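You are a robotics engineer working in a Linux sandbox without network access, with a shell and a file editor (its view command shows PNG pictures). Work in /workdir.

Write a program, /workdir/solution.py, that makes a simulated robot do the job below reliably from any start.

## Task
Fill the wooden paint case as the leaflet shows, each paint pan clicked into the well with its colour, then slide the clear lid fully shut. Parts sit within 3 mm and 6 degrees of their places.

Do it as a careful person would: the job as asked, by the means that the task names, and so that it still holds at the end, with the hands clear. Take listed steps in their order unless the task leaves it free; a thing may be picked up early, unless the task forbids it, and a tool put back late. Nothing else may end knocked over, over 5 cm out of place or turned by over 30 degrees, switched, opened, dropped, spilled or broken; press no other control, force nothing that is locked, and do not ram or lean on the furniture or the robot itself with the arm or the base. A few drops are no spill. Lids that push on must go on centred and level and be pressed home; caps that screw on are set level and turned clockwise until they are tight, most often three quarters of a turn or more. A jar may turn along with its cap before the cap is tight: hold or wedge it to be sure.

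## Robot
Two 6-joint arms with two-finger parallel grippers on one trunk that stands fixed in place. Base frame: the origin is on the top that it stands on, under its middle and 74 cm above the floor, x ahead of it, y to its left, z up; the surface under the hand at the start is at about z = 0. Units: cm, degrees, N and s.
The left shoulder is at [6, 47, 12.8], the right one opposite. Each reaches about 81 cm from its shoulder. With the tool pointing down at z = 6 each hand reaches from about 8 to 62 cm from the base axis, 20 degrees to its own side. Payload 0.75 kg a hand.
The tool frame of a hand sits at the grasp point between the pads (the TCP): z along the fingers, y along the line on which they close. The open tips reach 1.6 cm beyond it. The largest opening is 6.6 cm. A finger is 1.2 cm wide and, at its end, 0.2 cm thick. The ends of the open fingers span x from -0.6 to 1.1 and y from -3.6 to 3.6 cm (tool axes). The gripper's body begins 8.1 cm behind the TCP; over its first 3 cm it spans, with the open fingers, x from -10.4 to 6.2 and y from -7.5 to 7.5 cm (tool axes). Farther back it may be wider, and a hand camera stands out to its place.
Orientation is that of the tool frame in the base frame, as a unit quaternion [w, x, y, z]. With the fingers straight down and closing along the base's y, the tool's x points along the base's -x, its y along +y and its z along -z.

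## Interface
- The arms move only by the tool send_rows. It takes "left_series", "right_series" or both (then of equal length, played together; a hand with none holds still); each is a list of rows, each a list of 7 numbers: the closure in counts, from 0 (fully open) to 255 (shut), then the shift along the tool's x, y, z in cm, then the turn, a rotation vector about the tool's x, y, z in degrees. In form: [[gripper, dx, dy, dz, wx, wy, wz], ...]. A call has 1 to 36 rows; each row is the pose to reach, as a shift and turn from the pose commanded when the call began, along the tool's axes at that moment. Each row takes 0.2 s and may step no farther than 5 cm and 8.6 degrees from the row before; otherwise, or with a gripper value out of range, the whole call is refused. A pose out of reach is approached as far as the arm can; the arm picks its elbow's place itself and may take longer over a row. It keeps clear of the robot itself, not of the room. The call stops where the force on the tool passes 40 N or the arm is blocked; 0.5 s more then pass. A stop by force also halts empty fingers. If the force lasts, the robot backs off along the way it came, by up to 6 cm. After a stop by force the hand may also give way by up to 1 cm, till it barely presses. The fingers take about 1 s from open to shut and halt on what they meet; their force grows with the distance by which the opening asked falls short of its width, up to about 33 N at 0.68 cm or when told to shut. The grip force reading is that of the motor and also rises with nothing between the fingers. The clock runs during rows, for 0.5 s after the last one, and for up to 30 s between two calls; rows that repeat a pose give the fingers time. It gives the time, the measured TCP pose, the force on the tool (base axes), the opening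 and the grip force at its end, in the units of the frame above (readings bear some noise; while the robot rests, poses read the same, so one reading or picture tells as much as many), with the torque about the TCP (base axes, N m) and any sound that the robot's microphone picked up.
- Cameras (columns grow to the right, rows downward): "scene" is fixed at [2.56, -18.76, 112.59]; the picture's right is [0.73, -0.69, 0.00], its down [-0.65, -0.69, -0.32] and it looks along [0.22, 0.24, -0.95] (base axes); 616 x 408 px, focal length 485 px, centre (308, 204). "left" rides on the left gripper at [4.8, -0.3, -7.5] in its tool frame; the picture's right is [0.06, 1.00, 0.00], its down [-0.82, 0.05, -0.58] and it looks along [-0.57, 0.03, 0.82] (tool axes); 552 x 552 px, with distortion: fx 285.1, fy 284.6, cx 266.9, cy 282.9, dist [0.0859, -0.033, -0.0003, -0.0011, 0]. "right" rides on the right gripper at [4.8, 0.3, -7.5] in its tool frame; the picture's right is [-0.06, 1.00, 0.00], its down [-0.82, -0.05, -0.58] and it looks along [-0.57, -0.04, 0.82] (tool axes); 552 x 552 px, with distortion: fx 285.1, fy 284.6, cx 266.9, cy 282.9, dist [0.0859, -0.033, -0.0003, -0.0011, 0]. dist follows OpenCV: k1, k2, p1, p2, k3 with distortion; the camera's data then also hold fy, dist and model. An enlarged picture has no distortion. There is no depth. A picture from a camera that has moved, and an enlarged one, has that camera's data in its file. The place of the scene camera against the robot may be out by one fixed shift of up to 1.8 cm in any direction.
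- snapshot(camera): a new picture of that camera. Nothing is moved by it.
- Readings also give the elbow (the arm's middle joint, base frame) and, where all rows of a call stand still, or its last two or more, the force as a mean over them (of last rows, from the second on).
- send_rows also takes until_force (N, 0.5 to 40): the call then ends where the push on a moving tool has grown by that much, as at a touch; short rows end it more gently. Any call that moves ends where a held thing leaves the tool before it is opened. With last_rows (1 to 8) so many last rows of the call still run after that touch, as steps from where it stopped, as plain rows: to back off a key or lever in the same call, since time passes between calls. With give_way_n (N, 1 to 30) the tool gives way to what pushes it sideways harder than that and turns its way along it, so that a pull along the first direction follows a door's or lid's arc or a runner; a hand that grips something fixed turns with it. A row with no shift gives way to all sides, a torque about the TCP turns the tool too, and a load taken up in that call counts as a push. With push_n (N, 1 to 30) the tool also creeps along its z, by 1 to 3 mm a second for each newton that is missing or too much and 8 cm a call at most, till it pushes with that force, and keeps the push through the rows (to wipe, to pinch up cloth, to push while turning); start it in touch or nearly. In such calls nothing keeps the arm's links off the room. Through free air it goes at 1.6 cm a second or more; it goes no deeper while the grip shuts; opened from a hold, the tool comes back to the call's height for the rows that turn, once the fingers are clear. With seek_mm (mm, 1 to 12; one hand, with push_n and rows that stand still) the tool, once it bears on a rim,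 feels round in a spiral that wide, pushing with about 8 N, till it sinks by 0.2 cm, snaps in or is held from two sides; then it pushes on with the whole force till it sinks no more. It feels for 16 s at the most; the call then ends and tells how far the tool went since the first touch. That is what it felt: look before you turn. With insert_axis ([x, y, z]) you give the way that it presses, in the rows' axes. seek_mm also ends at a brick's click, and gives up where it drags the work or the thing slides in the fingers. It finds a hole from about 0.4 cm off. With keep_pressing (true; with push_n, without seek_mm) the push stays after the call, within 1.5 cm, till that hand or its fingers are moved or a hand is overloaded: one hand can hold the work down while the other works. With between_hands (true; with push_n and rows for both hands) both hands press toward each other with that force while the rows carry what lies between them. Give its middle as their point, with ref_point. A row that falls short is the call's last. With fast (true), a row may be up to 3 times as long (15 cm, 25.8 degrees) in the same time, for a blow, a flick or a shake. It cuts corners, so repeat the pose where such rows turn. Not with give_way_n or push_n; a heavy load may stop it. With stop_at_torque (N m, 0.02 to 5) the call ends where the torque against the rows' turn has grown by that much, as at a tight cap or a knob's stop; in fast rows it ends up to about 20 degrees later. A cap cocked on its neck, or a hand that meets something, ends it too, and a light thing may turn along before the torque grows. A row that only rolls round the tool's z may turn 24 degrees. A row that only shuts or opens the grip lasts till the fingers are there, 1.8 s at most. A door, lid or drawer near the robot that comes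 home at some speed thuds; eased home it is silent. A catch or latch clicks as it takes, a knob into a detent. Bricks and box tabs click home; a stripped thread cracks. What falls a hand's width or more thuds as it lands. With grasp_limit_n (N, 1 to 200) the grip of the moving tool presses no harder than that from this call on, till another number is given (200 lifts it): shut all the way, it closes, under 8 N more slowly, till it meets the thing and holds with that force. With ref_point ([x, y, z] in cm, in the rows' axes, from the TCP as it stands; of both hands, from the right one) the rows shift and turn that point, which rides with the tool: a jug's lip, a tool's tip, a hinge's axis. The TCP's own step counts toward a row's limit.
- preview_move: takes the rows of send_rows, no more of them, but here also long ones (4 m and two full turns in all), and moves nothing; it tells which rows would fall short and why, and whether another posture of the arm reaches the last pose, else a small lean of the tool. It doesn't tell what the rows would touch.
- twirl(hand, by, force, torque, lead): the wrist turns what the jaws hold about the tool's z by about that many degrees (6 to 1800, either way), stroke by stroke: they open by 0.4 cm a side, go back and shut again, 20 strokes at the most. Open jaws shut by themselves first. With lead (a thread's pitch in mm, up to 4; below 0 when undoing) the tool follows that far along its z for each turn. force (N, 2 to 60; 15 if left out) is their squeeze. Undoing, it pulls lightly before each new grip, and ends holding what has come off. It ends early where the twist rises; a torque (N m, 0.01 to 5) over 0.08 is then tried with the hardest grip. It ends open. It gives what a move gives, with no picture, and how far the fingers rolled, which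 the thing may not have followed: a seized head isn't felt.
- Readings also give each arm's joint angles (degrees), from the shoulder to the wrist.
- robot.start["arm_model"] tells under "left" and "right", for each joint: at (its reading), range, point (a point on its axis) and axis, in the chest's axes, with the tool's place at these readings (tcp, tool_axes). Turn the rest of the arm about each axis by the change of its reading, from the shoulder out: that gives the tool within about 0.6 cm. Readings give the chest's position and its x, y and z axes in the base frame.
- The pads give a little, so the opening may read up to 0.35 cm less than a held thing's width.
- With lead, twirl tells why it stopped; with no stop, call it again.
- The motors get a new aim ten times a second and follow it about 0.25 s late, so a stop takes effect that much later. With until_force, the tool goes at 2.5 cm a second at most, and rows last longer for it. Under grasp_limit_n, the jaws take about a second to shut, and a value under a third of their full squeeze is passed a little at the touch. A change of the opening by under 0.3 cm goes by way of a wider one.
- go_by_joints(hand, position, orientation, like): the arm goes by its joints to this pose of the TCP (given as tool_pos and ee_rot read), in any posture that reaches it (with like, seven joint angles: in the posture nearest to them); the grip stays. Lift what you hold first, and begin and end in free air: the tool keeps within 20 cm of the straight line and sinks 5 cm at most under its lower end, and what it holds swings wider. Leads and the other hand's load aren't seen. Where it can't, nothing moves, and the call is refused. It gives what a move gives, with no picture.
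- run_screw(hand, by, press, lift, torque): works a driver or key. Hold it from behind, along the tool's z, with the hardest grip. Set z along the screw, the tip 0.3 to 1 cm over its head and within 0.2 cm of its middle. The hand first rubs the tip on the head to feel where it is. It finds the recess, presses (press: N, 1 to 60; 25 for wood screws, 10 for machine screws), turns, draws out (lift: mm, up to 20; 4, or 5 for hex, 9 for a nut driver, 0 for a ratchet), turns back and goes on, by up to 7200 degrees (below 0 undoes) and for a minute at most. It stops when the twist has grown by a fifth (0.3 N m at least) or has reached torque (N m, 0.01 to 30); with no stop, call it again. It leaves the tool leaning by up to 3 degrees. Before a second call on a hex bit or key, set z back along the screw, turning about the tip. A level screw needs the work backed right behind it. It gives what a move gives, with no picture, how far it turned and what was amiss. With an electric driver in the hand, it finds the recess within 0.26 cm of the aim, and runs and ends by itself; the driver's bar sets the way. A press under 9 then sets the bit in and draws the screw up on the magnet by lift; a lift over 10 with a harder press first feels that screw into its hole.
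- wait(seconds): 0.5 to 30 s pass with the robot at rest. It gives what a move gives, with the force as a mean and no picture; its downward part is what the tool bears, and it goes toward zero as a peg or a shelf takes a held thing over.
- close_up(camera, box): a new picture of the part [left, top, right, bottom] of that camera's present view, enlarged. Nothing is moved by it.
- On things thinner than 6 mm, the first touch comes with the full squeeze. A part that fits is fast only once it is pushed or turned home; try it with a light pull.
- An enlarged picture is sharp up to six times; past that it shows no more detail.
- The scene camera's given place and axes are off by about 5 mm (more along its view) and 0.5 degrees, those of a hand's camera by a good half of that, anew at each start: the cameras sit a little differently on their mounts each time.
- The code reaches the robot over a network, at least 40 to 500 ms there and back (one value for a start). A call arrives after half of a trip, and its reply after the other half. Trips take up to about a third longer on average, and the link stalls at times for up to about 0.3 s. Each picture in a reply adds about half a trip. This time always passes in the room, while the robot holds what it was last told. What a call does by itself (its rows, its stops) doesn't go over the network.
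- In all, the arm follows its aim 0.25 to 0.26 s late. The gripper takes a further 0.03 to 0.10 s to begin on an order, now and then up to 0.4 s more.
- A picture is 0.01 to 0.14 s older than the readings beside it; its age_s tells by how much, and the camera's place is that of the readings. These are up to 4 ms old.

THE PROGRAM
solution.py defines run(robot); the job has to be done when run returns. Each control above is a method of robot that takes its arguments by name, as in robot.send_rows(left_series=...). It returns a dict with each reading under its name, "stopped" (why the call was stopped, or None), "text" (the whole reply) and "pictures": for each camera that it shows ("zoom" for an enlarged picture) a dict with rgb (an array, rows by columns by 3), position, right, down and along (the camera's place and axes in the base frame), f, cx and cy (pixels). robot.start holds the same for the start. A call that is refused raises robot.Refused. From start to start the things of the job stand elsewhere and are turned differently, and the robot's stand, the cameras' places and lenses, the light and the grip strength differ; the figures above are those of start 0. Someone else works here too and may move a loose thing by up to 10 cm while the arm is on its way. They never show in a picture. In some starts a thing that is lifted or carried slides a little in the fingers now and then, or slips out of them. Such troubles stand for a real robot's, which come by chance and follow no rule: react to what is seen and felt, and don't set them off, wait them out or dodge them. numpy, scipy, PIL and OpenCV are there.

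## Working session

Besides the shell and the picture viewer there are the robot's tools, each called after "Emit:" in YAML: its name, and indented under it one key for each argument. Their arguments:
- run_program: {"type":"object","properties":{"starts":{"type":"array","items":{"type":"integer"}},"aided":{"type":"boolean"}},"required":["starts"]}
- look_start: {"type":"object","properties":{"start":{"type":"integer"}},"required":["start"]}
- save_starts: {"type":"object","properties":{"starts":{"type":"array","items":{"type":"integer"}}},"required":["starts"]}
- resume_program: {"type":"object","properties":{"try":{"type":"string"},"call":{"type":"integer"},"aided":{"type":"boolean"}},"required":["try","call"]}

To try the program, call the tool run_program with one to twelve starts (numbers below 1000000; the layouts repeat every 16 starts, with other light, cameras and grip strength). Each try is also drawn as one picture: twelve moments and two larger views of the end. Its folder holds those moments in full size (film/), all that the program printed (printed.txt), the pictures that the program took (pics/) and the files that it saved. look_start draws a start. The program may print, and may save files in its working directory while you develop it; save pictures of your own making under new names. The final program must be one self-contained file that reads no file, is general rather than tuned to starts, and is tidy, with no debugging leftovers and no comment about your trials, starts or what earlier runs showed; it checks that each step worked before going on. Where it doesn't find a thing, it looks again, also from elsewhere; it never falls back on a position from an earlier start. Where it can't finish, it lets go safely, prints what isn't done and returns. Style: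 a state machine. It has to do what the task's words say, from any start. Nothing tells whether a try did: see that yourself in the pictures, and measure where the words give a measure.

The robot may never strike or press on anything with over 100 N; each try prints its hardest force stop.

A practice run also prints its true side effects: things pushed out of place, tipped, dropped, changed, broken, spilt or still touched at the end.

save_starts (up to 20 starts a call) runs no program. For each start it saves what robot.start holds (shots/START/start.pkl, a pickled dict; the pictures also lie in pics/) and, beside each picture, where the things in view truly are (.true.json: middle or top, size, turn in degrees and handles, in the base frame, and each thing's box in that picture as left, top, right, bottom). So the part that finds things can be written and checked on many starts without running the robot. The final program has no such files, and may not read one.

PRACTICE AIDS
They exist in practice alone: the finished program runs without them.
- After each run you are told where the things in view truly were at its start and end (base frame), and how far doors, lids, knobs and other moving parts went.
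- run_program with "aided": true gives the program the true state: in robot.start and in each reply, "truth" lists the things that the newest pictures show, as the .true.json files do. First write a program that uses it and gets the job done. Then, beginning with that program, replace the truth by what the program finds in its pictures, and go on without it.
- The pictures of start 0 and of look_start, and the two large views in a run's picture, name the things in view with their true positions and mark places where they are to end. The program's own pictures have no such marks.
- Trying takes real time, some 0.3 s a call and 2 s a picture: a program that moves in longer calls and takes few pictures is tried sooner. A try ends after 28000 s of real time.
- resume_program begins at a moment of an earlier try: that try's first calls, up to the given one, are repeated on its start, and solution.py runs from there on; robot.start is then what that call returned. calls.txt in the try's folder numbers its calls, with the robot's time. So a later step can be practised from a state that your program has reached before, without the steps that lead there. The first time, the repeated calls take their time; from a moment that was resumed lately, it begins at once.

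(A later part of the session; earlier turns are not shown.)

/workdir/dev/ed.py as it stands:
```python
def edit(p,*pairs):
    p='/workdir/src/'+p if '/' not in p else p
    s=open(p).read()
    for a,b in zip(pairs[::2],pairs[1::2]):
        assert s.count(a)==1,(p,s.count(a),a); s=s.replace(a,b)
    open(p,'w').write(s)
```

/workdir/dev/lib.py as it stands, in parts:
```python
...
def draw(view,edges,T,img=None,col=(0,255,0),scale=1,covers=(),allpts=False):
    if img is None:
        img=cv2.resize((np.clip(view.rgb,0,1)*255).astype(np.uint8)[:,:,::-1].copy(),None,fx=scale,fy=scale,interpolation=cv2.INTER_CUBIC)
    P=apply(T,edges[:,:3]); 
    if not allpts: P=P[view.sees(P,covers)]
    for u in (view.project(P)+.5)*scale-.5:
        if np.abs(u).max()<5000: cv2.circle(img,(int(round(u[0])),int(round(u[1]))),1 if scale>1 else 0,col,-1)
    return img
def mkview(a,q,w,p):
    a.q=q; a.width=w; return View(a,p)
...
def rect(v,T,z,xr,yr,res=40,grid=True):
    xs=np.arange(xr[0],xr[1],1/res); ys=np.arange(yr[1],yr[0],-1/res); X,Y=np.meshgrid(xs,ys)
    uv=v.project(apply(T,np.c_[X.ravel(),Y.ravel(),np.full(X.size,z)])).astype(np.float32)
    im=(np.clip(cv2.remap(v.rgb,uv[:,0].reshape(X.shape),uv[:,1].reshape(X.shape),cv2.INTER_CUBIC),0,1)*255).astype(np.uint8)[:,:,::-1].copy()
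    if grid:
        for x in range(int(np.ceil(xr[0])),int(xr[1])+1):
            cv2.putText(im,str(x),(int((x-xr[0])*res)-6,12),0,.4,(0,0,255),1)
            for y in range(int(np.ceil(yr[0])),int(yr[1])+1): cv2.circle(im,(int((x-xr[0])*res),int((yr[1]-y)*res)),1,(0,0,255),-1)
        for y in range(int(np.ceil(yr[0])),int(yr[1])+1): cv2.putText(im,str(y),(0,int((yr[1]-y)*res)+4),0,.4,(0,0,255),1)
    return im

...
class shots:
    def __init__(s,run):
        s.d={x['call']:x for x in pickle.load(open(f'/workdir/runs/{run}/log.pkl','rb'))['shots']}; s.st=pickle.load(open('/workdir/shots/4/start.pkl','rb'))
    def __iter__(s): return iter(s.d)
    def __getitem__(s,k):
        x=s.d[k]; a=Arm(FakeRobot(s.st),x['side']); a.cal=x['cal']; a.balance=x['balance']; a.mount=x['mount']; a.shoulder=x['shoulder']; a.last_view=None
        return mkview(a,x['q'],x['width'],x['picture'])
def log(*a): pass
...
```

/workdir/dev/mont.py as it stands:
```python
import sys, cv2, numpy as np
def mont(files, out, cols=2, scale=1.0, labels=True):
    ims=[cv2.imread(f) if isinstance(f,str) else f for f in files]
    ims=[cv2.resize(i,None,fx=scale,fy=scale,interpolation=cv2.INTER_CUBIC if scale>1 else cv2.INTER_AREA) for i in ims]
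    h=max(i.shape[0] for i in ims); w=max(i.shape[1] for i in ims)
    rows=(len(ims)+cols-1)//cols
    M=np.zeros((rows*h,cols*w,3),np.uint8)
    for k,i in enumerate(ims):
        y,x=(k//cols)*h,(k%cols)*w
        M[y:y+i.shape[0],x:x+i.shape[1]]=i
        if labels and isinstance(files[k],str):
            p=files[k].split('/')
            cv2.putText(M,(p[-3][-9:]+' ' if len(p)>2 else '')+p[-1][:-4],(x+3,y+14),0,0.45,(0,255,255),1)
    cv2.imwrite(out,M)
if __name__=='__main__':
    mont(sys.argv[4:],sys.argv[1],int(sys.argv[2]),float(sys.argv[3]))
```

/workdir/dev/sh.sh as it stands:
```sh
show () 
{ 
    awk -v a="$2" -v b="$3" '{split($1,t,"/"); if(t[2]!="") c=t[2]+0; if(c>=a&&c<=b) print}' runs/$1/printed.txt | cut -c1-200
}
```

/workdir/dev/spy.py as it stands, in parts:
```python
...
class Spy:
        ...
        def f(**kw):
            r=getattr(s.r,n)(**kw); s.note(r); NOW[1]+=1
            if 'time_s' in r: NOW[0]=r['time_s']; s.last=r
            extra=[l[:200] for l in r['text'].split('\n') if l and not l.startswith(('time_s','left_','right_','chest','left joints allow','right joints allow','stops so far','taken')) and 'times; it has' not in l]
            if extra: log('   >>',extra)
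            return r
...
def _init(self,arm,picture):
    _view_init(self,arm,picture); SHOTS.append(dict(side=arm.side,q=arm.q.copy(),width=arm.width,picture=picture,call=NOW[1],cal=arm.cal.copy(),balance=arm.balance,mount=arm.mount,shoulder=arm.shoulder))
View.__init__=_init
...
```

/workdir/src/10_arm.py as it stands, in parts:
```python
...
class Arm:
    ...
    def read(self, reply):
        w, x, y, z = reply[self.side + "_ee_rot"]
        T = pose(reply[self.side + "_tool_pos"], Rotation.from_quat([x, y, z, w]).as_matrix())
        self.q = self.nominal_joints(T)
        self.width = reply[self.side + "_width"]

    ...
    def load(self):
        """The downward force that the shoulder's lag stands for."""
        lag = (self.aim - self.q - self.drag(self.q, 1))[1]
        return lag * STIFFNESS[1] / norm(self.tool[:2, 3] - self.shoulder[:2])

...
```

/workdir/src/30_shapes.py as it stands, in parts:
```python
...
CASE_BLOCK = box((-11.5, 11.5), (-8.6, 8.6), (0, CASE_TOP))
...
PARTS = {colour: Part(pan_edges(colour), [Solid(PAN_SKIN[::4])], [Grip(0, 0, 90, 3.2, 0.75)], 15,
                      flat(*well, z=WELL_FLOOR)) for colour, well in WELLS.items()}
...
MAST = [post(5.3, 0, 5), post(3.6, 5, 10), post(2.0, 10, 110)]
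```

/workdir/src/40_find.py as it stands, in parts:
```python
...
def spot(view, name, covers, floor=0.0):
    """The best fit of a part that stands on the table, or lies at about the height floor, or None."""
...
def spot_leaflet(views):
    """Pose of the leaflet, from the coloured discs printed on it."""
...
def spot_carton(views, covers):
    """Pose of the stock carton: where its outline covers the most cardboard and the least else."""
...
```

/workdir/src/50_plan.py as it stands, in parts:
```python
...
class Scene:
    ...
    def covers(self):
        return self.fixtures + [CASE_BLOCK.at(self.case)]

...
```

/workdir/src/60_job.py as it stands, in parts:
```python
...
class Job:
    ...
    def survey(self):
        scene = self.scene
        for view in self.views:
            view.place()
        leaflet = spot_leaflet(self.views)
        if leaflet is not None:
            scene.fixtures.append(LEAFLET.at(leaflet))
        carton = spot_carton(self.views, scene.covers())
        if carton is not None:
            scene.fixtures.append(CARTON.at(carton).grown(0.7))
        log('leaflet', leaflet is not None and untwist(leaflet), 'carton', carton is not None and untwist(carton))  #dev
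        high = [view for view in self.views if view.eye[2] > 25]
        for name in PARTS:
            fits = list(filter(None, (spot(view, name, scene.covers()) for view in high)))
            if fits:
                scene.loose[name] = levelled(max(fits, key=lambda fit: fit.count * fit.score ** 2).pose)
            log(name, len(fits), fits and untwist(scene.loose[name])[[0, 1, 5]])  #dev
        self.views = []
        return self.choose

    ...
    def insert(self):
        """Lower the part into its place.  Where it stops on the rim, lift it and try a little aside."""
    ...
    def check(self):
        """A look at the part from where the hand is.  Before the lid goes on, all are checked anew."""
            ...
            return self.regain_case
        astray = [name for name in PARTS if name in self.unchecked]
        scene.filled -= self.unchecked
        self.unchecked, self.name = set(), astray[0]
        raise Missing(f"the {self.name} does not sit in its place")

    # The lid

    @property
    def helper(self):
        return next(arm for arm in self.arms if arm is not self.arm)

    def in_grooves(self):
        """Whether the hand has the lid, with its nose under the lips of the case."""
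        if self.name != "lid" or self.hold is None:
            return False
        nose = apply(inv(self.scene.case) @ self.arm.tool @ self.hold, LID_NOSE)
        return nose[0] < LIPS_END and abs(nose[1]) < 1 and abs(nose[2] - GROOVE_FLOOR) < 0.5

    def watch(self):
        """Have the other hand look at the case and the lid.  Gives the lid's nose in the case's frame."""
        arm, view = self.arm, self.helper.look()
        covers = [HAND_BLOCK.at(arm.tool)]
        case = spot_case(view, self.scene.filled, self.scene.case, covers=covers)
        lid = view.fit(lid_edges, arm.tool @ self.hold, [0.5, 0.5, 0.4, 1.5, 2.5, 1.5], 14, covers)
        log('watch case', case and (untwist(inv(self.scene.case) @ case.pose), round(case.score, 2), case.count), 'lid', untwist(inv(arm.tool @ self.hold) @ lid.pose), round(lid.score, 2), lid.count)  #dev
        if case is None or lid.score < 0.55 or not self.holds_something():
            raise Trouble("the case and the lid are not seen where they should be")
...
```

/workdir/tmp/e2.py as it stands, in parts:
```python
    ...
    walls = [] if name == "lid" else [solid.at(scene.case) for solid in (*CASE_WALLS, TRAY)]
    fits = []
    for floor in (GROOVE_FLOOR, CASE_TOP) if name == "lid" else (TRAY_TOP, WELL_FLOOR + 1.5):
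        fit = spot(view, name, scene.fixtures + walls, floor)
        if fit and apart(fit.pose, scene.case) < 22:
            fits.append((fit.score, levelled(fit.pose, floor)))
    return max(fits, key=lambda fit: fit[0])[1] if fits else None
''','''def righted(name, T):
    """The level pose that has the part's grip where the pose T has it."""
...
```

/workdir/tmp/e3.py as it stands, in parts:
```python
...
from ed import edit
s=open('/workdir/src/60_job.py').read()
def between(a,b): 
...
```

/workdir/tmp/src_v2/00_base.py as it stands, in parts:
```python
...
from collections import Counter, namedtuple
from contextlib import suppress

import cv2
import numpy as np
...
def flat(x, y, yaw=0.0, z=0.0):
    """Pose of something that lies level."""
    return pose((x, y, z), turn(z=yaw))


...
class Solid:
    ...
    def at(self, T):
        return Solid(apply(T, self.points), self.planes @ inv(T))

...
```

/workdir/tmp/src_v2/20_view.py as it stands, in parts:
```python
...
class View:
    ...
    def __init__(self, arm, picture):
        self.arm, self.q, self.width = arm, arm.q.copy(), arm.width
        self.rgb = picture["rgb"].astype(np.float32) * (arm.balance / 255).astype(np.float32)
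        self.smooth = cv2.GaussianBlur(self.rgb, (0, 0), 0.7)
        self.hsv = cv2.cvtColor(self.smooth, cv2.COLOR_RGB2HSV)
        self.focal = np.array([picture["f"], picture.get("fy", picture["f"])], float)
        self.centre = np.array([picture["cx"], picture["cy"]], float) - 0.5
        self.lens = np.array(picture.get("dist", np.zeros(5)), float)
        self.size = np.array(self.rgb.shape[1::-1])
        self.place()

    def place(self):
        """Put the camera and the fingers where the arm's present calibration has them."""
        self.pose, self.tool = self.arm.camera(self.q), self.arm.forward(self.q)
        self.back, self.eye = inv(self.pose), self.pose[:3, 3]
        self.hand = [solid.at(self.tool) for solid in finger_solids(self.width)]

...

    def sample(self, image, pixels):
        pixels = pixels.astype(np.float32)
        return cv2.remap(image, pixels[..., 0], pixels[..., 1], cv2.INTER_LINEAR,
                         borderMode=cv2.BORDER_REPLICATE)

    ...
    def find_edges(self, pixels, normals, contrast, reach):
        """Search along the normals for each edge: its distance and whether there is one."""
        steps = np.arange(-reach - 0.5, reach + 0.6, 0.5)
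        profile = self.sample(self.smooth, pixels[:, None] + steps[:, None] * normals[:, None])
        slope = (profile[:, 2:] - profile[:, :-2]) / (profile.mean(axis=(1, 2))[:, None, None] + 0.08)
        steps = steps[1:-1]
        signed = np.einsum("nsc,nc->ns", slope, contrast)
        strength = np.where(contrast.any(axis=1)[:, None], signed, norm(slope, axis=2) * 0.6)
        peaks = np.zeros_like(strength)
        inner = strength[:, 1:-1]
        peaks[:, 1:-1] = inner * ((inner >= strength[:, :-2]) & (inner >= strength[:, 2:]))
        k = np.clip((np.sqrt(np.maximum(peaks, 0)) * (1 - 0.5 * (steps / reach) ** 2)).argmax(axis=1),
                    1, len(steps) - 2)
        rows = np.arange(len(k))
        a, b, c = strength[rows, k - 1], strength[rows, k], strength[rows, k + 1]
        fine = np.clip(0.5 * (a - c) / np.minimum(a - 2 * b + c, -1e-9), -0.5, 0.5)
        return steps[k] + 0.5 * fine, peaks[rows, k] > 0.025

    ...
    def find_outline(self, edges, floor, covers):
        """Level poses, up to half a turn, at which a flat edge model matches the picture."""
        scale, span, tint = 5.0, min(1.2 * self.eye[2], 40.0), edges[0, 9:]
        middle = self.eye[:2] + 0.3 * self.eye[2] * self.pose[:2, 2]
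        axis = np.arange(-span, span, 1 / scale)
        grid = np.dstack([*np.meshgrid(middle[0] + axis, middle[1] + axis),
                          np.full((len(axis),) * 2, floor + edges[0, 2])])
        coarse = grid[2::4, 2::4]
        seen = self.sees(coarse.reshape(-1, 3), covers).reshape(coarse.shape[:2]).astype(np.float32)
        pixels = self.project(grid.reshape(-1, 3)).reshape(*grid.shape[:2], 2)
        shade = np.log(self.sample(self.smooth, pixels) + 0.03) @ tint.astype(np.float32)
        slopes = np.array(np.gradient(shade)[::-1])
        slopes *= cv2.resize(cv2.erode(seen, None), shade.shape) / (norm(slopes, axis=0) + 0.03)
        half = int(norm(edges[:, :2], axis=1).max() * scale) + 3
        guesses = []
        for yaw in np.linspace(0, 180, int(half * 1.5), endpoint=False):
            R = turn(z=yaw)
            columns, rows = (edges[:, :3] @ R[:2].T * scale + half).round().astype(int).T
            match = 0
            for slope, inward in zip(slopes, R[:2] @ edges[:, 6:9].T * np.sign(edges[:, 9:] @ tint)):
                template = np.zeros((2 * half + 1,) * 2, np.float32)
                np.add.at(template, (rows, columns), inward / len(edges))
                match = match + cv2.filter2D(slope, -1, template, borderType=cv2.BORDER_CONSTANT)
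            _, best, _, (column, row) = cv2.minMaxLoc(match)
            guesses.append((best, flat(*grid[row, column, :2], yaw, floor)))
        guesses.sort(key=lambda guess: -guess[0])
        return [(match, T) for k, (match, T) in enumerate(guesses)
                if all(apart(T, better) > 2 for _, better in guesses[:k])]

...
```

Emit:
run_program:
  starts: [1,12,13,14,2,15,3,5,6,8,9,10]
  aided: true

```text
start 1: the simulator could not run this start; take another

start 12: the simulator could not run this start; take another

start 13: the simulator could not run this start; take another

start 14: the program did not end by itself; ended at 107 s after 62 calls; force stops 0; side effects: none; picture: runs/017_start14/film.png
truly, at the start (base frame, cm): wooden paint case middle [37.1, -5.6, 2.2], turned -75.0 degrees; mixing palette middle [22.9, -36.9, 0.8], turned 93.0 degrees; paint brush middle [18.9, -9.3, 0.6], turned -98.0 degrees; eraser middle [16.2, -24.3, 0.8], turned -20.0 degrees; clear sliding lid middle [40.0, -32.6, 1.1], turned -91.0 degrees; yellow paint pan middle [6.8, 13.5, 0.8], turned -74.0 degrees; orange paint pan middle [17.4, 10.9, 0.8], turned 129.0 degrees; red paint pan middle [29.9, 21.0, 0.8], turned 36.0 degrees; purple paint pan middle [12.9, -7.8, 0.8], turned -143.0 degrees; blue paint pan middle [37.5, 15.3, 0.8], turned 153.0 degrees; green paint pan middle [38.0, 29.7, 0.8], turned -133.0 degrees; leaflet middle [60.2, -4.7, 13.3], turned -91.0 degrees
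truly, at the end (base frame, cm): wooden paint case middle [37.1, -5.6, 2.2], turned -75.0 degrees; mixing palette middle [22.9, -36.9, 0.8], turned 93.0 degrees; paint brush middle [18.9, -9.3, 0.6], turned -98.0 degrees; eraser middle [16.2, -24.3, 0.8], turned -20.0 degrees; clear sliding lid middle [40.0, -32.6, 1.1], turned -91.0 degrees; yellow paint pan middle [6.8, 13.5, 0.8], turned -74.0 degrees; orange paint pan middle [17.4, 10.9, 0.8], turned 129.0 degrees; red paint pan middle [29.9, 21.0, 0.8], turned 36.0 degrees; purple paint pan middle [12.9, -7.8, 0.8], turned -143.0 degrees; blue paint pan middle [37.5, 15.3, 0.8], turned 153.0 degrees; green paint pan middle [38.0, 29.7, 0.8], turned -133.0 degrees
0/0 STATE wake case
11/8 STATE find_case case
15/10 STATE calibrate case
107/62 misses [ 2.  2.  2.  4.  2.  3.  5.  4.  2.  1.  1.  2.  1. 11.  3.  2.  1.  1.  4.  2.  2.  2.  1.  1.]
107/62 case [ 37.47  -5.48   0.     0.     0.   -74.45] [ 0.24 -0.36  0.45  0.3  -0.86 -3.52 -0.19 -0.07 -0.09  0.03 -0.1  -0.11  0.02 -0.11 -0.07  0.22  0.23 -0.34] [-0.18 -0.24  0.53  0.78 -1.77 -0.08 -0.07 -0.12 -0.22  0.11 -0.26 -0.13 -0.02  0.11  0.05  0.14 -0.05 -0.27]
107/62 STATE survey case
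107/62 leaflet [ 60.36  -4.62   0.    -0.    -0.   -90.9 ] carton [ 64.9  -56.86   0.     0.     0.     0.  ]
107/62 red 3 [ 30.26  21.19 131.28]
107/62 orange 5 [ 17.73  11.02 112.4 ]
107/62 yellow 4 [ 7.21 13.69 15.88]
107/62 green 5 [ 38.12  30.02 169.79]
107/62 blue 5 [ 37.87  15.54 113.04]
107/62 purple 4 [13.27 -7.84 21.47]
107/62 palette 1 [ 23.34 -36.7   93.18]
107/62 eraser 3 [ 16.72 -24.43 159.58]
107/62 brush 7 [ 19.47  -9.14 -98.16]

start 2: the program ran to its end; ended at 1050 s after 508 calls; force stops 0; side effects: none; picture: runs/017_start2/film.png
truly, at the start (base frame, cm): wooden paint case middle [34.1, 9.2, 2.2], turned 95.0 degrees; mixing palette middle [15.4, -15.6, 0.8], turned 177.0 degrees; paint brush middle [15.7, 20.2, 0.6], turned -70.0 degrees; eraser middle [7.3, -11.7, 0.8], turned -4.0 degrees; clear sliding lid middle [34.1, -22.0, 1.1], turned -95.0 degrees; yellow paint pan middle [39.4, 32.0, 0.8], turned 88.0 degrees; red paint pan middle [24.3, 31.9, 0.8], turned -126.0 degrees; purple paint pan middle [36.5, 26.2, 0.8], turned -110.0 degrees; blue paint pan middle [19.3, 39.4, 0.8], turned -99.0 degrees; green paint pan middle [45.4, 25.3, 0.8], turned 59.0 degrees; taped stock carton middle [63.5, -40.0, 6.5], turned -88.0 degrees; taped stock carton middle [63.5, -75.0, 5.5], turned -92.0 degrees; leaflet middle [60.7, 9.4, 13.3], turned -92.0 degrees
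truly, at the end (base frame, cm): wooden paint case middle [34.2, 9.1, 2.2], turned 95.0 degrees; mixing palette middle [31.6, 16.7, 2.5], turned 95.0 degrees; paint brush middle [39.3, 6.7, 2.5], turned 96.0 degrees; eraser middle [38.4, 17.0, 2.5], turned 95.0 degrees; clear sliding lid middle [34.2, 9.6, 4.5], turned 95.0 degrees; yellow paint pan middle [30.5, 1.4, 2.5], turned 76.0 degrees; orange paint pan middle [30.0, 6.4, 2.5], turned -172.0 degrees; red paint pan middle [29.5, 11.4, 2.5], turned -100.0 degrees; purple paint pan middle [35.5, 1.9, 2.5], turned -160.0 degrees; blue paint pan middle [35.0, 6.9, 2.5], turned -118.0 degrees; green paint pan middle [34.5, 11.9, 2.5], turned 85.0 degrees; taped stock carton middle [63.5, -40.0, 6.5], turned -88.0 degrees
4(0.97), 221) lid [-0.04  0.01 -0.12  0.09  0.95 -0.07] 1.0 382
1007/491    nose [ 7.96 -0.02  3.41] knob [28.96 -0.03  3.41] [ 0.12 -0.   -0.03]
1007/492    truth lid [18.44  0.15  4.5 ] yaw 0.0 tilt 0 [3.4, 5.6] case [34.2, 9.1, 2.2] 95.0 0
1012/494 watch case (array([-0.03,  0.01, -0.09,  0.1 ,  0.32,  0.03]), np.float64(0.84), 190) lid [-0.04  0.03 -0.07  0.06  0.64 -0.19] 1.0 378
1012/494    nose [3.62 0.04 3.44] knob [24.62  0.04  3.29] [ 0.06  0.4  -0.02]
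1012/495    truth lid [14.13  0.23  4.4 ] yaw 1.0 tilt 0 [3.3, 5.5] case [34.2, 9.1, 2.2] 95.0 0
1012/495 STATE shut_lid lid
1033/501    truth lid [ 0.05 -0.04  4.5 ] yaw 0.0 tilt 0 [3.4, 5.5] case [34.2, 9.1, 2.2] 95.0 0
1040/504 STATE choose lid
1040/504 STATE inspect lid
1043/506 case (array([ 0.43, -0.14, -0.13, -0.05, -0.13,  0.08]), np.float64(0.92), 478)
1043/506 seated lid [-0.01 -0.11 -0.02 -0.03 -0.09 -0.03] 0.89 407 rise 0.0
1043/506 STATE choose lid
1043/506 STATE finish lid
The case is filled and its lid is shut.

start 15: the simulator could not run this start; take another

start 3: the simulator could not run this start; take another

start 5: the program ran to its end; ended at 671 s after 381 calls; force stops 0; side effects: none; picture: runs/017_start5/film.png
truly, at the start (base frame, cm): wooden paint case middle [34.0, 4.0, 2.2], turned -90.0 degrees; mixing palette middle [25.1, -13.0, 0.8], turned -109.0 degrees; paint brush middle [22.2, 1.2, 0.6], turned -97.0 degrees; eraser middle [44.2, -13.1, 0.8], turned -82.0 degrees; clear sliding lid middle [27.0, -31.1, 1.1], turned 84.0 degrees; yellow paint pan middle [20.7, 25.4, 0.8], turned 18.0 degrees; orange paint pan middle [14.8, 25.5, 0.8], turned -154.0 degrees; red paint pan middle [47.0, 6.9, 0.8], turned 103.0 degrees; purple paint pan middle [16.8, 2.0, 0.8], turned -50.0 degrees; green paint pan middle [49.8, 32.4, 0.8], turned -38.0 degrees; leaflet middle [60.6, 3.9, 13.3], turned -91.0 degrees
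truly, at the end (base frame, cm): wooden paint case middle [34.0, 4.0, 2.2], turned -90.0 degrees; mixing palette middle [36.0, -3.6, 2.5], turned -90.0 degrees; paint brush middle [29.1, 6.7, 2.5], turned -90.0 degrees; eraser middle [29.2, -3.5, 2.5], turned -90.0 degrees; clear sliding lid middle [34.0, 3.6, 4.5], turned -90.0 degrees; yellow paint pan middle [38.4, 11.3, 2.5], turned -9.0 degrees; orange paint pan middle [38.4, 6.3, 2.5], turned -93.0 degrees; red paint pan middle [38.4, 1.3, 2.5], turned 78.0 degrees; purple paint pan middle [33.4, 11.3, 2.5], turned -54.0 degrees; blue paint pan middle [33.4, 6.3, 2.5], turned -85.0 degrees; green paint pan middle [33.4, 1.3, 2.5], turned -107.0 degrees; taped stock carton middle [63.5, -45.0, 6.5], turned -88.0 degrees
01]), np.float64(0.89), 157) lid [-0.07  0.03 -0.02  0.01  1.07  0.07] 0.94 291
628/363    nose [7.99 0.09 3.49] knob [28.99  0.09  3.38] [0.06 0.31 0.  ]
628/364    truth lid [18.45  0.1   4.4 ] yaw 0.0 tilt 1 [3.3, 5.6] case [34.0, 4.0, 2.2] -90.0 0
633/366 watch case (array([-0.04, -0.01, -0.02,  0.04,  0.2 , -0.  ]), np.float64(0.93), 163) lid [-0.05 -0.07  0.01 -0.35  0.3   0.05] 0.96 293
633/366    nose [3.53 0.04 3.48] knob [24.53  0.02  3.39] [-0.22  0.27 -0.05]
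633/367    truth lid [14.05  0.    4.4 ] yaw 0.0 tilt 0 [3.3, 5.6] case [34.0, 4.0, 2.2] -90.0 0
633/367 STATE shut_lid lid
647/372    truth lid [-0.05  0.    4.5 ] yaw 0.0 tilt 0 [3.4, 5.5] case [34.0, 4.0, 2.2] -90.0 0
652/375 STATE choose lid
652/375 STATE inspect lid
661/378 case (array([ 0.28,  0.13, -0.05,  0.09,  0.01, -0.4 ]), np.float64(0.9), 370)
661/378 seated lid [-0.03 -0.04 -0.01 -0.   -0.24 -0.09] 0.97 359 rise 0.0
661/378 STATE choose lid
661/378 STATE finish lid
The case is filled and its lid is shut.

start 6: the simulator could not run this start; take another

start 8: the simulator could not run this start; take another

start 9: the simulator could not run this start; take another

start 10: the simulator could not run this start; take another
```

```bash
cd /workdir && ls -la runs | tail -15; for d in runs/017_*; do echo $d; ls $d | tr '\n' ' '; tail -n 2 $d/printed.txt 2>/dev/null | cut -c1-160; done; free -m; nproc; cat /sys/fs/cgroup/memory.max /sys/fs/cgroup/memory.events /sys/fs/cgroup/memory.peak 2>/dev/null; df -h /workdir | tail -1; ps aux --sort=-rss | head -5 | cut -c1-200
```

```text
drwxr-xr-x  4 agent agent 4096 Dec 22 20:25 016_start13
drwxr-xr-x  4 agent agent 4096 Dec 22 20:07 016_start14
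drwxr-xr-x  4 agent agent 4096 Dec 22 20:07 016_start7
drwxr-xr-x  4 agent agent 4096 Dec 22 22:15 017_start1
drwxr-xr-x  4 agent agent 4096 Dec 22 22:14 017_start10
drwxr-xr-x  4 agent agent 4096 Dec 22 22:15 017_start12
drwxr-xr-x  4 agent agent 4096 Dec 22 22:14 017_start13
drwxr-xr-x  4 agent agent 4096 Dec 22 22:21 017_start14
drwxr-xr-x  4 agent agent 4096 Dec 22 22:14 017_start15
drwxr-xr-x  4 agent agent 4096 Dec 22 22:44 017_start2
drwxr-xr-x  4 agent agent 4096 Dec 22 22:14 017_start3
drwxr-xr-x  4 agent agent 4096 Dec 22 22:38 017_start5
drwxr-xr-x  4 agent agent 4096 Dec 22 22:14 017_start6
drwxr-xr-x  4 agent agent 4096 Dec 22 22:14 017_start8
drwxr-xr-x  4 agent agent 4096 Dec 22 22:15 017_start9
runs/017_start1
pics printed.txt solution.py 110/62 eraser 5 [ 19.27  -9.06 164.43]
110/62 brush 5 [ 18.17   6.96 -94.58]
runs/017_start10
pics printed.txt solution.py 107/62 eraser 3 [ 21.11 -22.7   32.89]
107/62 brush 1 [23.5  22.64 -9.39]
runs/017_start12
pics printed.txt solution.py 114/62 eraser 6 [17.16 -7.28 36.18]
114/62 brush 5 [ 22.89  -5.84 -90.86]
runs/017_start13
pics printed.txt solution.py 112/62 eraser 5 [ 8.85 -1.03 97.44]
112/62 brush 4 [10.19 13.14 26.89]
runs/017_start14
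calls.txt film film.png pics printed.txt solution.py 107/62 eraser 3 [ 16.72 -24.43 159.58]
107/62 brush 7 [ 19.47  -9.14 -98.16]
runs/017_start15
pics printed.txt solution.py 109/62 eraser 4 [ 9.64 -5.8  43.26]
109/62 brush 6 [ 21.29   7.27 -86.58]
runs/017_start2
calls.txt check.pkl film film.png log.pkl pics printed.txt solution.py The case is filled and its lid is shut.
                                                                                                                                                                
runs/017_start3
pics printed.txt solution.py 104/62 eraser 2 [  5.02 -23.41 155.51]
104/62 brush 4 [  15.53   -6.27 -104.91]
runs/017_start5
calls.txt check.pkl film film.png log.pkl pics printed.txt solution.py The case is filled and its lid is shut.
                                                                                                                                                                
runs/017_start6
pics printed.txt solution.py 98/62 eraser 5 [15.51  5.27 97.81]
98/62 brush 5 [ 21.78 -15.53 -78.56]
runs/017_start8
pics printed.txt solution.py 109/62 eraser 2 [  7.73 -24.61   8.86]
109/62 brush 4 [13.23 17.7  85.85]
runs/017_start9
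pics printed.txt solution.py 104/62 eraser 6 [12.93 -2.29 65.51]
104/62 brush 5 [10.95 17.48 93.87]
               total        used        free      shared  buff/cache   available
Mem:            3987         288        3797          13          51        3698
Swap:              0           0           0
2
/dev/vda        252G  3.5G   78G   5% /
USER       PID %CPU %MEM    VSZ   RSS TTY      STAT START   TIME COMMAND
root         1  0.3  0.3  65572 13736 ?        S<Ll 18:09   0:59 /process_api --firecracker-init --addr 0.0.0.0:2024 --max-ws-buffer-size 32768 --block-local-connections --log-vsock-port 5002 --contro
agent    10672  0.0  0.1   7112  4232 ?        R    23:01   0:00 ps aux --sort=-rss
agent    10674  0.0  0.0   7696  3372 ?        S    23:01   0:00 cut -c1-200
```

```bash
cd /workdir && cat > tmp/prof.py <<'EOF'
exec(open('/workdir/dev/lib.py').read())
import resource
S=shots('017_start5'); keys=[k for k in S if 10<k<=62]
m=lambda: resource.getrusage(resource.RUSAGE_SELF).ru_maxrss/1e3
print('loaded',m())
views=[S[k] for k in keys]; print(len(views),m())
c=pickle.load(open('/workdir/runs/017_start5/check.pkl','rb'))
case=flat(34.2,4,-90); covers=MAST+[CASE_BLOCK.at(case)]
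def T(n,f):
    t=time.time(); c=time.process_time(); r=f(); print(n,round(time.time()-t,1),'cpu',round(time.process_time()-c,1),m()); return r
T('leaflet',lambda:spot_leaflet(views)); T('carton',lambda:spot_carton(views,covers))
high=[v for v in views if v.eye[2]>25]; print(len(high))
for n in PARTS: T(n,lambda:[spot(v,n,covers) for v in high])
EOF
python3 tmp/prof.py
```

```text
loaded 167.228
24 427.292
leaflet 0.4 cpu 0.4 433.22
carton 0.5 cpu 0.5 434.256
12
red 0.1 cpu 0.1 434.512
orange 0.0 cpu 0.1 434.512
yellow 0.0 cpu 0.0 434.512
green 0.0 cpu 0.1 434.512
blue 0.1 cpu 0.1 434.512
purple 0.1 cpu 0.1 434.512
palette 4.6 cpu 5.9 455.236
eraser 0.1 cpu 0.1 455.236
brush 0.2 cpu 0.2 455.236
lid 10.7 cpu 11.9 455.236
```

```bash
cd /workdir && cat > tmp/e4.py <<'EOF'
import sys; sys.path.insert(0,'/workdir/dev')
from ed import edit
edit('00_base.py','''from contextlib import suppress
''','''from contextlib import suppress
from functools import lru_cache
''')
edit('20_view.py',
'''        self.rgb = picture["rgb"].astype(np.float32) * (arm.balance / 255).astype(np.float32)
        self.smooth = cv2.GaussianBlur(self.rgb, (0, 0), 0.7)
        self.hsv = cv2.cvtColor(self.smooth, cv2.COLOR_RGB2HSV)
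''','''        self.rgb, self.gains = picture["rgb"], (arm.balance / 255).astype(np.float32)
''',
'''    def place(self):
''','''    @property
    @lru_cache(maxsize=1)
    def smooth(self):
        return cv2.GaussianBlur(self.rgb * self.gains, (0, 0), 0.7)

    @property
    @lru_cache(maxsize=1)
    def hsv(self):
        return cv2.cvtColor(self.smooth, cv2.COLOR_RGB2HSV)

    def place(self):
''',
'''    def sample(self, image, pixels):
        pixels = pixels.astype(np.float32)
        return cv2.remap(image, pixels''','''    def sample(self, pixels):
        pixels = pixels.astype(np.float32)
        return cv2.remap(self.smooth, pixels''',
'''self.sample(self.smooth, pixels[:, None] +''','''self.sample(pixels[:, None] +''',
'''np.log(self.sample(self.smooth, pixels) + 0.03)''','''np.log(self.sample(pixels) + 0.03)''')
edit('60_job.py',
'''            fits = list(filter(None, (spot(view, name, scene.covers()) for view in high)))
            if fits:
''','''            fits = []
            for fit in filter(None, (spot(view, name, scene.covers()) for view in high)):
                fits.append(fit)
                if fit.count > 150:
                    break
            if fits:
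''')
edit('/workdir/dev/spy.py',"picture=picture,call","picture={k:v for k,v in picture.items() if k!='rgb'},call")
edit('/workdir/dev/lib.py',
"s.d={x['call']:x for x in pickle","s.run=run; s.d={x['call']:x for x in pickle",
"        return mkview(a,x['q'],x['width'],x['picture'])",
"        p=dict(x['picture'])\n        if 'rgb' not in p: p['rgb']=cv2.imread(f\"/workdir/runs/{s.run}/pics/{k:03d}_{x['side']}.png\")[:,:,::-1].copy()\n        return mkview(a,x['q'],x['width'],p)",
"(np.clip(view.rgb,0,1)*255)","(np.clip(view.rgb*view.gains,0,1)*255)",
"cv2.remap(v.rgb,","cv2.remap(v.rgb*v.gains,")
EOF
python3 tmp/e4.py && python3 - <<'EOF'
exec(open('/workdir/dev/lib.py').read())
S=shots('017_start5'); k=list(S)[30]; x=S.d[k]
im=cv2.imread(f"/workdir/runs/017_start5/pics/{k:03d}_{x['side']}.png")[:,:,::-1]
print(k,np.abs(im.astype(int)-x['picture']['rgb']).max(),x['picture']['rgb'].dtype, S[k].smooth.dtype)
EOF
python3 tmp/prof.py
grep -h "Trouble\|left \|plan " runs/017_start2/printed.txt runs/017_start5/printed.txt | cut -c1-170
```

```text
93 242 uint8 float32
loaded 165.48
24 167.124
leaflet 0.5 cpu 0.6 185.064
carton 0.7 cpu 0.7 189.044
12
red 0.1 cpu 0.1 189.044
orange 0.1 cpu 0.1 189.044
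yellow 0.1 cpu 0.1 189.044
green 0.1 cpu 0.1 189.044
blue 0.1 cpu 0.1 189.044
purple 0.1 cpu 0.1 189.044
palette 5.7 cpu 6.9 206.576
eraser 0.2 cpu 0.2 206.576
brush 0.2 cpu 0.2 206.576
lid 11.5 cpu 12.7 206.576
144/62 plan red left 0.16 [24.92 31.8   2.35] pitch 0 width 3.2 5.2 spot False
242/81 left 0 0.323471712922887 [ 0.12 -0.17  0.32 -0.22 -0.2  -0.23]
264/96 left 1 0.44505741569602675 [ 0.13 -0.19  0.45 -0.21 -0.06 -0.17]
276/104 left 2 0.46682489487981593 [ 0.08 -0.17  0.47 -0.2  -0.01 -0.2 ]
288/112 left 3 0.023247934345020482 [ 0.04 -0.07  0.02  1.07  0.48  0.32]
305/123 plan orange left 0.23 [ 8.72 28.72  2.35] pitch 0 width 3.2 5.2 spot False
345/143 left 0 0.02541077627127386 [-0.05 -0.05  0.03  0.41  0.41  0.28]
362/154 plan yellow left 1.51 [39.96 31.88  2.35] pitch 0 width 3.2 5.2 spot False
397/172 left 0 -0.027961979407451043 [ 0.03 -0.07 -0.03 -0.24  0.   -0.18]
414/183 plan green left 0.16 [45.93 25.24  2.35] pitch 0 width 3.2 5.2 spot False
455/205 left 0 -0.039045708720597094 [-0.03 -0.   -0.04  0.38  0.06  0.19]
472/216 plan blue left 0.56 [19.89 39.22  2.35] pitch 0 width 3.2 5.2 spot False
509/235 left 0 -0.002475766019119252 [ 0.02 -0.02 -0.    0.77  0.5  -0.38]
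526/246 plan purple left 0.2 [37.08 26.11  2.35] pitch 0 width 3.2 5.2 spot False
557/262 left 0 0.06824425498690179 [ 0.05 -0.06  0.07  0.01 -0.09 -0.17]
575/273 plan palette right 0.49 [ 16.2  -15.71   2.2 ] pitch 0 width 0.3 2.3 spot [20.  0.  0.  0.  0.  0.]
613/291 plan palette left 0.36 [20.33  0.08  2.2 ] pitch 0 width 0.3 2.3 spot False
656/312 left 0 0.27910568186516027 [ 0.1  -0.08  0.28  0.36 -0.25  0.11]
679/328 left 1 0.07767852253278207 [ 0.06  0.02  0.08 -0.18 -0.51  0.06]
685/333 plan eraser right 0.54 [  7.6  -11.72   2.3 ] pitch 0 width 2.0 4.0 spot [20.  0.  0.  0.  0.  0.]
739/355 plan eraser left 1.86 [20.18  0.    2.3 ] pitch 0 width 2.0 4.0 spot False
782/375 left 0 0.5524630820424261 [ 0.06 -0.02  0.55  0.43  0.27  0.01]
797/386 left 1 0.6291364177064116 [ 0.19 -0.14  0.63 -0.02  0.38 -0.32]
810/395 left 2 0.6272282637249313 [ 0.13 -0.12  0.63 -0.04 -0.3  -0.11]
825/406 left 3 0.1366508541519451 [ 0.14 -0.1   0.14  0.23  0.15 -0.32]
831/411 plan brush left 0.48 [16.71 18.65  1.88] pitch 0 width 1.2 3.2 spot False
873/432 left 0 0.052629438694027586 [ 0.02 -0.03  0.05 -0.34 -0.29  0.42]
886/439 plan lid right 0.58 [ 33.71 -31.62   2.15] pitch 0 width 1.6 3.6 spot [ 24. -16.   0.   0.   0. 135.]
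Trouble: the lid is no longer where it was seen.
914/450 plan lid right 1.35 [ 29.04 -37.64   2.22] pitch -12 width 1.6 3.6 spot [ 16. -12.   0.   0.   0.  45.]
953/468 plan lid left 0.75 [23.22 -4.93  2.15] pitch 0 width 1.6 3.6 spot False
98/62 plan red left 1.36 [46.9   7.29  2.5 ] pitch 12 width 3.2 5.2 spot False
208/80 left 0 0.009116086946816981 [ 0.02 -0.    0.01  0.53  0.33  0.03]
223/91 plan orange left 0.21 [14.7  25.61  2.35] pitch 0 width 3.2 5.2 spot False
261/114 left 0 0.05241690722139758 [-0.07 -0.03  0.05  0.76  0.43 -0.34]
276/125 plan yellow left 1.4 [20.56 25.51  2.35] pitch 0 width 3.2 5.2 spot False
305/144 left 0 0.028186868533282006 [-0.07  0.09  0.03  0.8   0.82  0.13]
320/155 plan green left 0.19 [49.77 32.82  2.35] pitch 0 width 3.2 5.2 spot False
355/174 left 0 0.05488108813561077 [-0.06  0.04  0.05  1.2   0.55  0.12]
369/185 plan blue left 0.06 [14.67 32.86  2.35] pitch 0 width 3.2 5.2 spot False
396/202 left 0 0.06970718910436746 [-0.02  0.08  0.07  0.94  0.16 -0.12]
410/213 plan purple left 0.13 [16.77  2.07  2.35] pitch 0 width 3.2 5.2 spot False
435/230 left 0 0.031131985294739373 [ 0.02 -0.02  0.03  1.08  0.4  -0.2 ]
449/241 plan palette right 0.12 [ 25.13 -12.3    2.2 ] pitch 0 width 0.3 2.3 spot False
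479/260 left 0 0.09899267763913144 [ 0.03  0.03  0.1  -0.16 -0.04 -0.25]
485/265 plan eraser right 1.76 [ 44.53 -12.12   2.3 ] pitch 0 width 2.0 4.0 spot False
512/285 left 0 0.4863973133128341 [ 0.1   0.14  0.49 -0.66  0.43  0.17]
526/298 left 1 0.0911404769403581 [ 0.1  -0.01  0.09 -1.04  0.48 -0.06]
531/303 plan brush left 2.56 [22.09 -0.22  1.88] pitch 0 width 1.2 3.2 spot False
573/330 left 0 0.08234866198824609 [ 0.11 -0.11  0.08  0.25  0.26  0.14]
582/337 plan lid right 0.6 [ 27.97 -20.59   2.15] pitch 0 width 1.6 3.6 spot False
```

```bash
cd /workdir && source dev/sh.sh; python3 - <<'EOF'
exec(open('/workdir/dev/lib.py').read())
S=shots('017_start5'); k=list(S)[30]; x=S.d[k]
im=cv2.imread(f"/workdir/runs/017_start5/pics/{k:03d}_{x['side']}.png")[:,:,::-1]
d=np.abs(im.astype(int)-x['picture']['rgb']).max(2); print((d>0).mean(), np.nonzero(d>0)[0].min(),np.nonzero(d>0)[0].max(),np.nonzero(d>0)[1].min(),np.nonzero(d>0)[1].max(),np.median(d))
EOF
show 017_start2 62 113 | cut -c1-150; show 017_start2 362 406 | cut -c1-150
```

```text
0.9989924648183155 0 551 0 551 82.0
144/62 misses [ 3.  3.  3.  2.  2.  2.  3.  3.  2.  4.  1.  1.  2.  1.  3.  2.  3.  3.  6.  9.  1. 10.  1.  1.]
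144/62 case [34.64  9.22  0.    0.    0.   95.66] [-0.21 -0.27  0.04  1.05 -1.05 -1.71 -0.21 -0.16 -0.45 -0.27  0.06  0.04  0.1  -0.12 -0.08  0.01  0.
144/62 STATE survey case
144/62 leaflet [ 61.41   9.81   0.    -0.    -0.   -91.88] carton [ 64.79 -40.5    0.     0.     0.    -1.5 ]
144/62 red 2 [24.76 31.92 70.53]
144/62 orange 2 [  8.7   28.92 110.18]
144/62 yellow 4 [ 39.78  31.97 167.67]
144/62 green 5 [ 45.84  25.42 130.1 ]
144/62 blue 1 [ 19.72  39.34 160.22]
144/62 purple 5 [36.91 26.23 40.07]
144/62 palette 3 [ 16.  -15.7 176.8]
144/62 eraser 4 [  7.8  -11.74 176.62]
144/62 brush 5 [ 16.12  20.25 -69.72]
144/62 lid 3 [ 34.8  -21.68 -95.1 ]
144/62 STATE choose case
144/62 STATE approach red
144/62 plan red left 0.16 [24.92 31.8   2.35] pitch 0 width 3.2 5.2 spot False
212/64 STATE grasp red
212/65 part [-0.    0.02 -0.03 -0.    0.02  0.  ] 1.0 48
218/67    lower [ 0.13 -0.06  0.53 -0.01  0.08  0.21] -4.6
219/68    lower [ 0.02 -0.01  0.27  0.38  0.56 -0.01] -0.9
220/69    lower [ 0.03 -0.07 -0.08  0.55  0.74 -0.13] -4.5
223/70 grasped [ 0.05 -0.08 -0.12  0.65  0.71  0.09] 3.07
225/71 STATE carry red
229/73 held [-0.08 -0.01 -0.03  0.19  1.55 -0.  ] 1.0 42
229/73 case (array([ 0.04, -0.01, -0.02, -0.34, -0.03,  0.01]), np.float64(0.96), 318)
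229/73 STATE insert red
232/75 held [-0.01 -0.01  0.01 -0.39  0.23  0.  ] 1.0 42
232/75 case (array([-0.06, -0.03,  0.06, -0.43, -0.06, -0.09]), np.float64(0.91), 251)
232/75    lower [ 0.03  0.01  0.43 -0.59  0.51  0.14] -1.0
235/76    lower [ 0.03  0.1  -0.03  0.26 -0.03  0.02] -2.5
235/76    line [-0.03  0.19  0.    0.79  0.33  0.02] 0.47
236/77    line [ 0.05  0.    0.    0.24 -0.01 -0.11] 0.42
236/77    lower [ 0.1  -0.08  0.77 -0.23 -0.32 -0.11] -7.1
238/78    lower [ 0.12 -0.19  0.64 -0.44 -0.18 -0.22] -0.1
239/79    lower [ 0.12 -0.15  0.4  -0.21 -0.2  -0.23] 1.2
240/80    lower [ 0.09 -0.18  0.33 -0.2  -0.09 -0.23] 4.1
242/81    lower [ 0.12 -0.17  0.32 -0.22 -0.2  -0.23] 8.7
242/81 left 0 0.323471712922887 [ 0.12 -0.17  0.32 -0.22 -0.2  -0.23]
243/83 held [-0.01 -0.01  0.02 -0.11  0.07 -0.  ] 1.0 42
243/83 case (array([ 0.  ,  0.02, -0.02, -0.36,  0.03, -0.06]), np.float64(0.89), 241)
243/83    lower [-0.01  0.03  0.26 -0.07  0.15  0.08] -17.6
246/84    lower [ 0.14 -0.11  0.22 -0.24 -0.3   0.3 ] 0.5
248/85    lower [-0.05 -0.09 -0.1  -0.06  0.26  0.07] -0.2
248/85    line [-0.11 -0.01  0.    0.39  0.56  0.07] 0.4
249/86    line [ 0.05 -0.1   0.    0.14  0.06 -0.17] 0.32
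251/87    line [ 0.05 -0.07  0.    0.23  0.04 -0.17] 0.3
252/88    line [-0.1   0.08  0.    0.6   0.44 -0.27] 0.28
254/89    line [-0.08  0.1   0.    0.62  0.45 -0.27] 0.29
255/90    line [ 0.1  -0.2   0.   -0.09  0.08 -0.28] 0.32
256/91    line [-0.   -0.08  0.    0.07  0.31 -0.28] 0.33
258/92    line [ 0.06  0.02  0.    0.27  0.16 -0.28] 0.32
259/93    lower [ 0.07 -0.16  0.67 -0.31 -0.05 -0.28] -7.4
261/94    lower [ 0.1  -0.15  0.62 -0.32 -0.05 -0.17] 1.5
263/95    lower [ 0.12 -0.19  0.46 -0.21 -0.06 -0.17] 2.7
264/96    lower [ 0.13 -0.19  0.45 -0.21 -0.06 -0.17] 6.7
264/96 left 1 0.44505741569602675 [ 0.13 -0.19  0.45 -0.21 -0.06 -0.17]
266/98 held [-0.01  0.01  0.    0.21  0.04  0.  ] 1.0 42
266/98 case (array([ 0.01,  0.01, -0.06, -0.28,  0.02,  0.15]), np.float64(0.89), 243)
266/98    lower [-0.06  0.16  0.29  0.49  0.03 -0.29] -17.5
268/99    lower [ 0.04 -0.1   0.32 -0.45 -0.1   0.26] 3.2
270/100    lower [-0.02 -0.05 -0.09  0.05  0.2  -0.19] 1.1
270/100    line [-0.07  0.04  0.    0.5   0.5  -0.19] 0.41
271/101    line [-0.02 -0.02  0.    0.21  0.27 -0.2 ] 0.38
271/101    lower [ 0.03 -0.1   0.73 -0.2  -0.01 -0.2 ] -6.6
273/102    lower [ 0.03 -0.19  0.66 -0.32  0.   -0.2 ] 0.7
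274/103    lower [ 0.06 -0.18  0.5  -0.2  -0.01 -0.2 ] 2.7
276/104    lower [ 0.08 -0.17  0.47 -0.2  -0.01 -0.2 ] 6.6
276/104 left 2 0.46682489487981593 [ 0.08 -0.17  0.47 -0.2  -0.01 -0.2 ]
278/106 held [ 0.    0.   -0.   -0.06 -0.11  0.  ] 1.0 42
278/106 case (array([ 0.01, -0.02, -0.02, -0.32, -0.04, -0.05]), np.float64(0.89), 241)
278/106    lower [ 0.12 -0.01  0.23 -0.01 -0.11  0.09] -17.9
280/107    lower [-0.08  0.05 -0.18  0.62  0.52  0.21] -5.8
280/107    line [-0.13  0.12  0.    0.98  0.76  0.21] 0.32
282/108    line [-0.08  0.02  0.    0.8   0.61  0.32] 0.39
283/109    line [-0.04 -0.03  0.    0.81  0.51  0.32] 0.41
283/109    lower [ 0.02 -0.11  0.76  0.35  0.2   0.32] -7.8
285/110    lower [ 0.06 -0.12  0.44  0.59  0.3   0.32] -3.1
286/111    lower [ 0.08 -0.12  0.36  0.7   0.29  0.32] 0.6
288/112    >> ['heard: snap']
288/112    lower [ 0.04 -0.07  0.02  1.07  0.48  0.32] -0.1
288/112 left 3 0.023247934345020482 [ 0.04 -0.07  0.02  1.07  0.48  0.32]
290/113 STATE press red
758/362    lower [ 0.11  0.06 -0.04  0.53  0.07 -0.09] -1.0
760/363 grasped [ 0.11  0.11 -0.05  0.64  0.07 -0.09] 1.91
762/364 STATE carry eraser
768/366 held [ 0.   -0.   -0.04  0.63  1.44  0.33] 1.0 46
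768/366 case (array([-0.05,  0.01, -0.02, -0.06,  0.29,  0.08]), np.float64(0.88), 176)
768/366 STATE insert eraser
771/368 held [-0.01 -0.    0.02 -0.12  0.82  0.07] 1.0 46
771/368 case (array([ 0.04, -0.02,  0.03, -0.12,  0.11, -0.15]), np.float64(0.8), 150)
771/368    lower [-0.06  0.05  0.42  0.43  0.11  0.03] 1.9
773/369    lower [-0.06  0.08 -0.01  0.59  0.44  0.02] 0.3
773/369    line [-0.15  0.16  0.    1.01  0.91  0.02] 0.49
775/370    line [ 0.04 -0.07  0.    0.35  0.38  0.02] 0.46
776/371    line [ 0.04 -0.06  0.    0.35  0.38  0.02] 0.46
778/372    line [0.01 0.01 0.   0.58 0.45 0.02] 0.44
778/372    lower [ 0.08 -0.05  0.79  0.19  0.02  0.02] -7.5
779/373    lower [ 0.05 -0.03  0.61  0.43  0.27  0.01] -1.4
780/374    lower [ 0.06 -0.03  0.6   0.43  0.27  0.01] 2.4
782/375    lower [ 0.06 -0.02  0.55  0.43  0.27  0.01] 6.0
782/375 left 0 0.5524630820424261 [ 0.06 -0.02  0.55  0.43  0.27  0.01]
783/377 held [-0.02  0.01  0.    0.39  0.91  0.1 ] 1.0 46
783/377 case (array([-0.03, -0.01,  0.  , -0.09,  0.15,  0.02]), np.float64(0.78), 148)
783/377    lower [-0.02  0.11  0.36  1.27 -0.22 -0.05] -17.2
786/378    lower [ 0.08 -0.05  0.38 -0.02  0.23 -0.06] 2.4
787/379    lower [ 0.01  0.02 -0.06  0.38  0.64 -0.24] 0.5
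787/379    line [-0.07  0.09  0.    0.75  1.06 -0.24] 0.44
789/380    line [-0.03  0.14  0.    0.82  0.97 -0.24] 0.42
790/381    line [ 0.12 -0.04  0.    0.35  0.64 -0.31] 0.43
792/382    line [ 0.1   0.    0.    0.51  0.64 -0.23] 0.43
793/383    line [ 0.03 -0.03  0.    0.36  0.81 -0.4 ] 0.45
793/383    lower [ 0.11 -0.1   0.8  -0.02  0.38 -0.4 ] -6.7
794/384    lower [ 0.09 -0.06  0.72  0.06  0.47 -0.32] 1.1
796/385    lower [ 0.19 -0.14  0.64 -0.02  0.38 -0.32] 3.0
797/386    lower [ 0.19 -0.14  0.63 -0.02  0.38 -0.32] 6.8
797/386 left 1 0.6291364177064116 [ 0.19 -0.14  0.63 -0.02  0.38 -0.32]
799/388 held [-0.01 -0.01  0.01 -0.36  0.32 -0.08] 1.0 46
799/388 case (array([ 0.03,  0.01, -0.02, -0.07,  0.08,  0.05]), np.float64(0.8), 152)
799/388    lower [0.05 0.11 0.42 0.2  0.43 0.13] -16.0
801/389    lower [ 0.01 -0.1   0.41  0.03 -0.05  0.14] 3.0
803/390    lower [-0.05 -0.    0.03  0.19  0.11  0.05] 4.1
803/390    line [-0.14  0.08  0.    0.65  0.63  0.05] 0.53
804/391    line [-0.03 -0.09  0.    0.16  0.27 -0.03] 0.42
806/392    line [ 0.01 -0.04  0.    0.24  0.19 -0.11] 0.43
806/392    lower [ 0.08 -0.11  0.78 -0.12 -0.22 -0.11] -7.0
807/393    lower [ 0.08 -0.08  0.65  0.04 -0.22 -0.03] 0.3
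809/394    lower [ 0.12 -0.12  0.64 -0.04 -0.3  -0.11] 4.0
810/395    lower [ 0.13 -0.12  0.63 -0.04 -0.3  -0.11] 7.8
810/395 left 2 0.6272282637249313 [ 0.13 -0.12  0.63 -0.04 -0.3  -0.11]
812/397 held [-0.01  0.01  0.01  0.49  0.43 -0.12] 1.0 46
812/397 case (array([ 0.01,  0.05, -0.1 , -0.02,  0.04, -0.03]), np.float64(0.79), 147)
812/397    lower [-0.02 -0.07  0.48  0.56 -0.49 -0.36] -15.2
814/398    lower [ 0.12 -0.1   0.57 -0.24 -0.34  0.13] 3.4
815/399    lower [ 0.05 -0.02  0.2   0.07  0.16  0.11] 2.3
817/400    lower [ 0.07 -0.01 -0.07  0.23  0.31 -0.31] 0.8
817/400    line [-0.    0.05  0.    0.6   0.74 -0.31] 0.43
818/401    line [ 0.04  0.07  0.    0.57  0.38 -0.3 ] 0.4
820/402    line [ 0.03  0.    0.    0.41  0.53 -0.47] 0.39
820/402    lower [ 0.1  -0.06  0.74  0.07  0.14 -0.47] -7.8
821/403    lower [ 0.08 -0.03  0.55  0.23  0.15 -0.47] -0.1
822/404    lower [ 0.08 -0.07  0.37  0.15  0.07 -0.31] 2.7
824/405    lower [ 0.11 -0.05  0.26  0.15  0.07 -0.32] 5.6
825/406    lower [ 0.14 -0.1   0.14  0.23  0.15 -0.32] 6.3
825/406 left 3 0.1366508541519451 [ 0.14 -0.1   0.14  0.23  0.15 -0.32]
```

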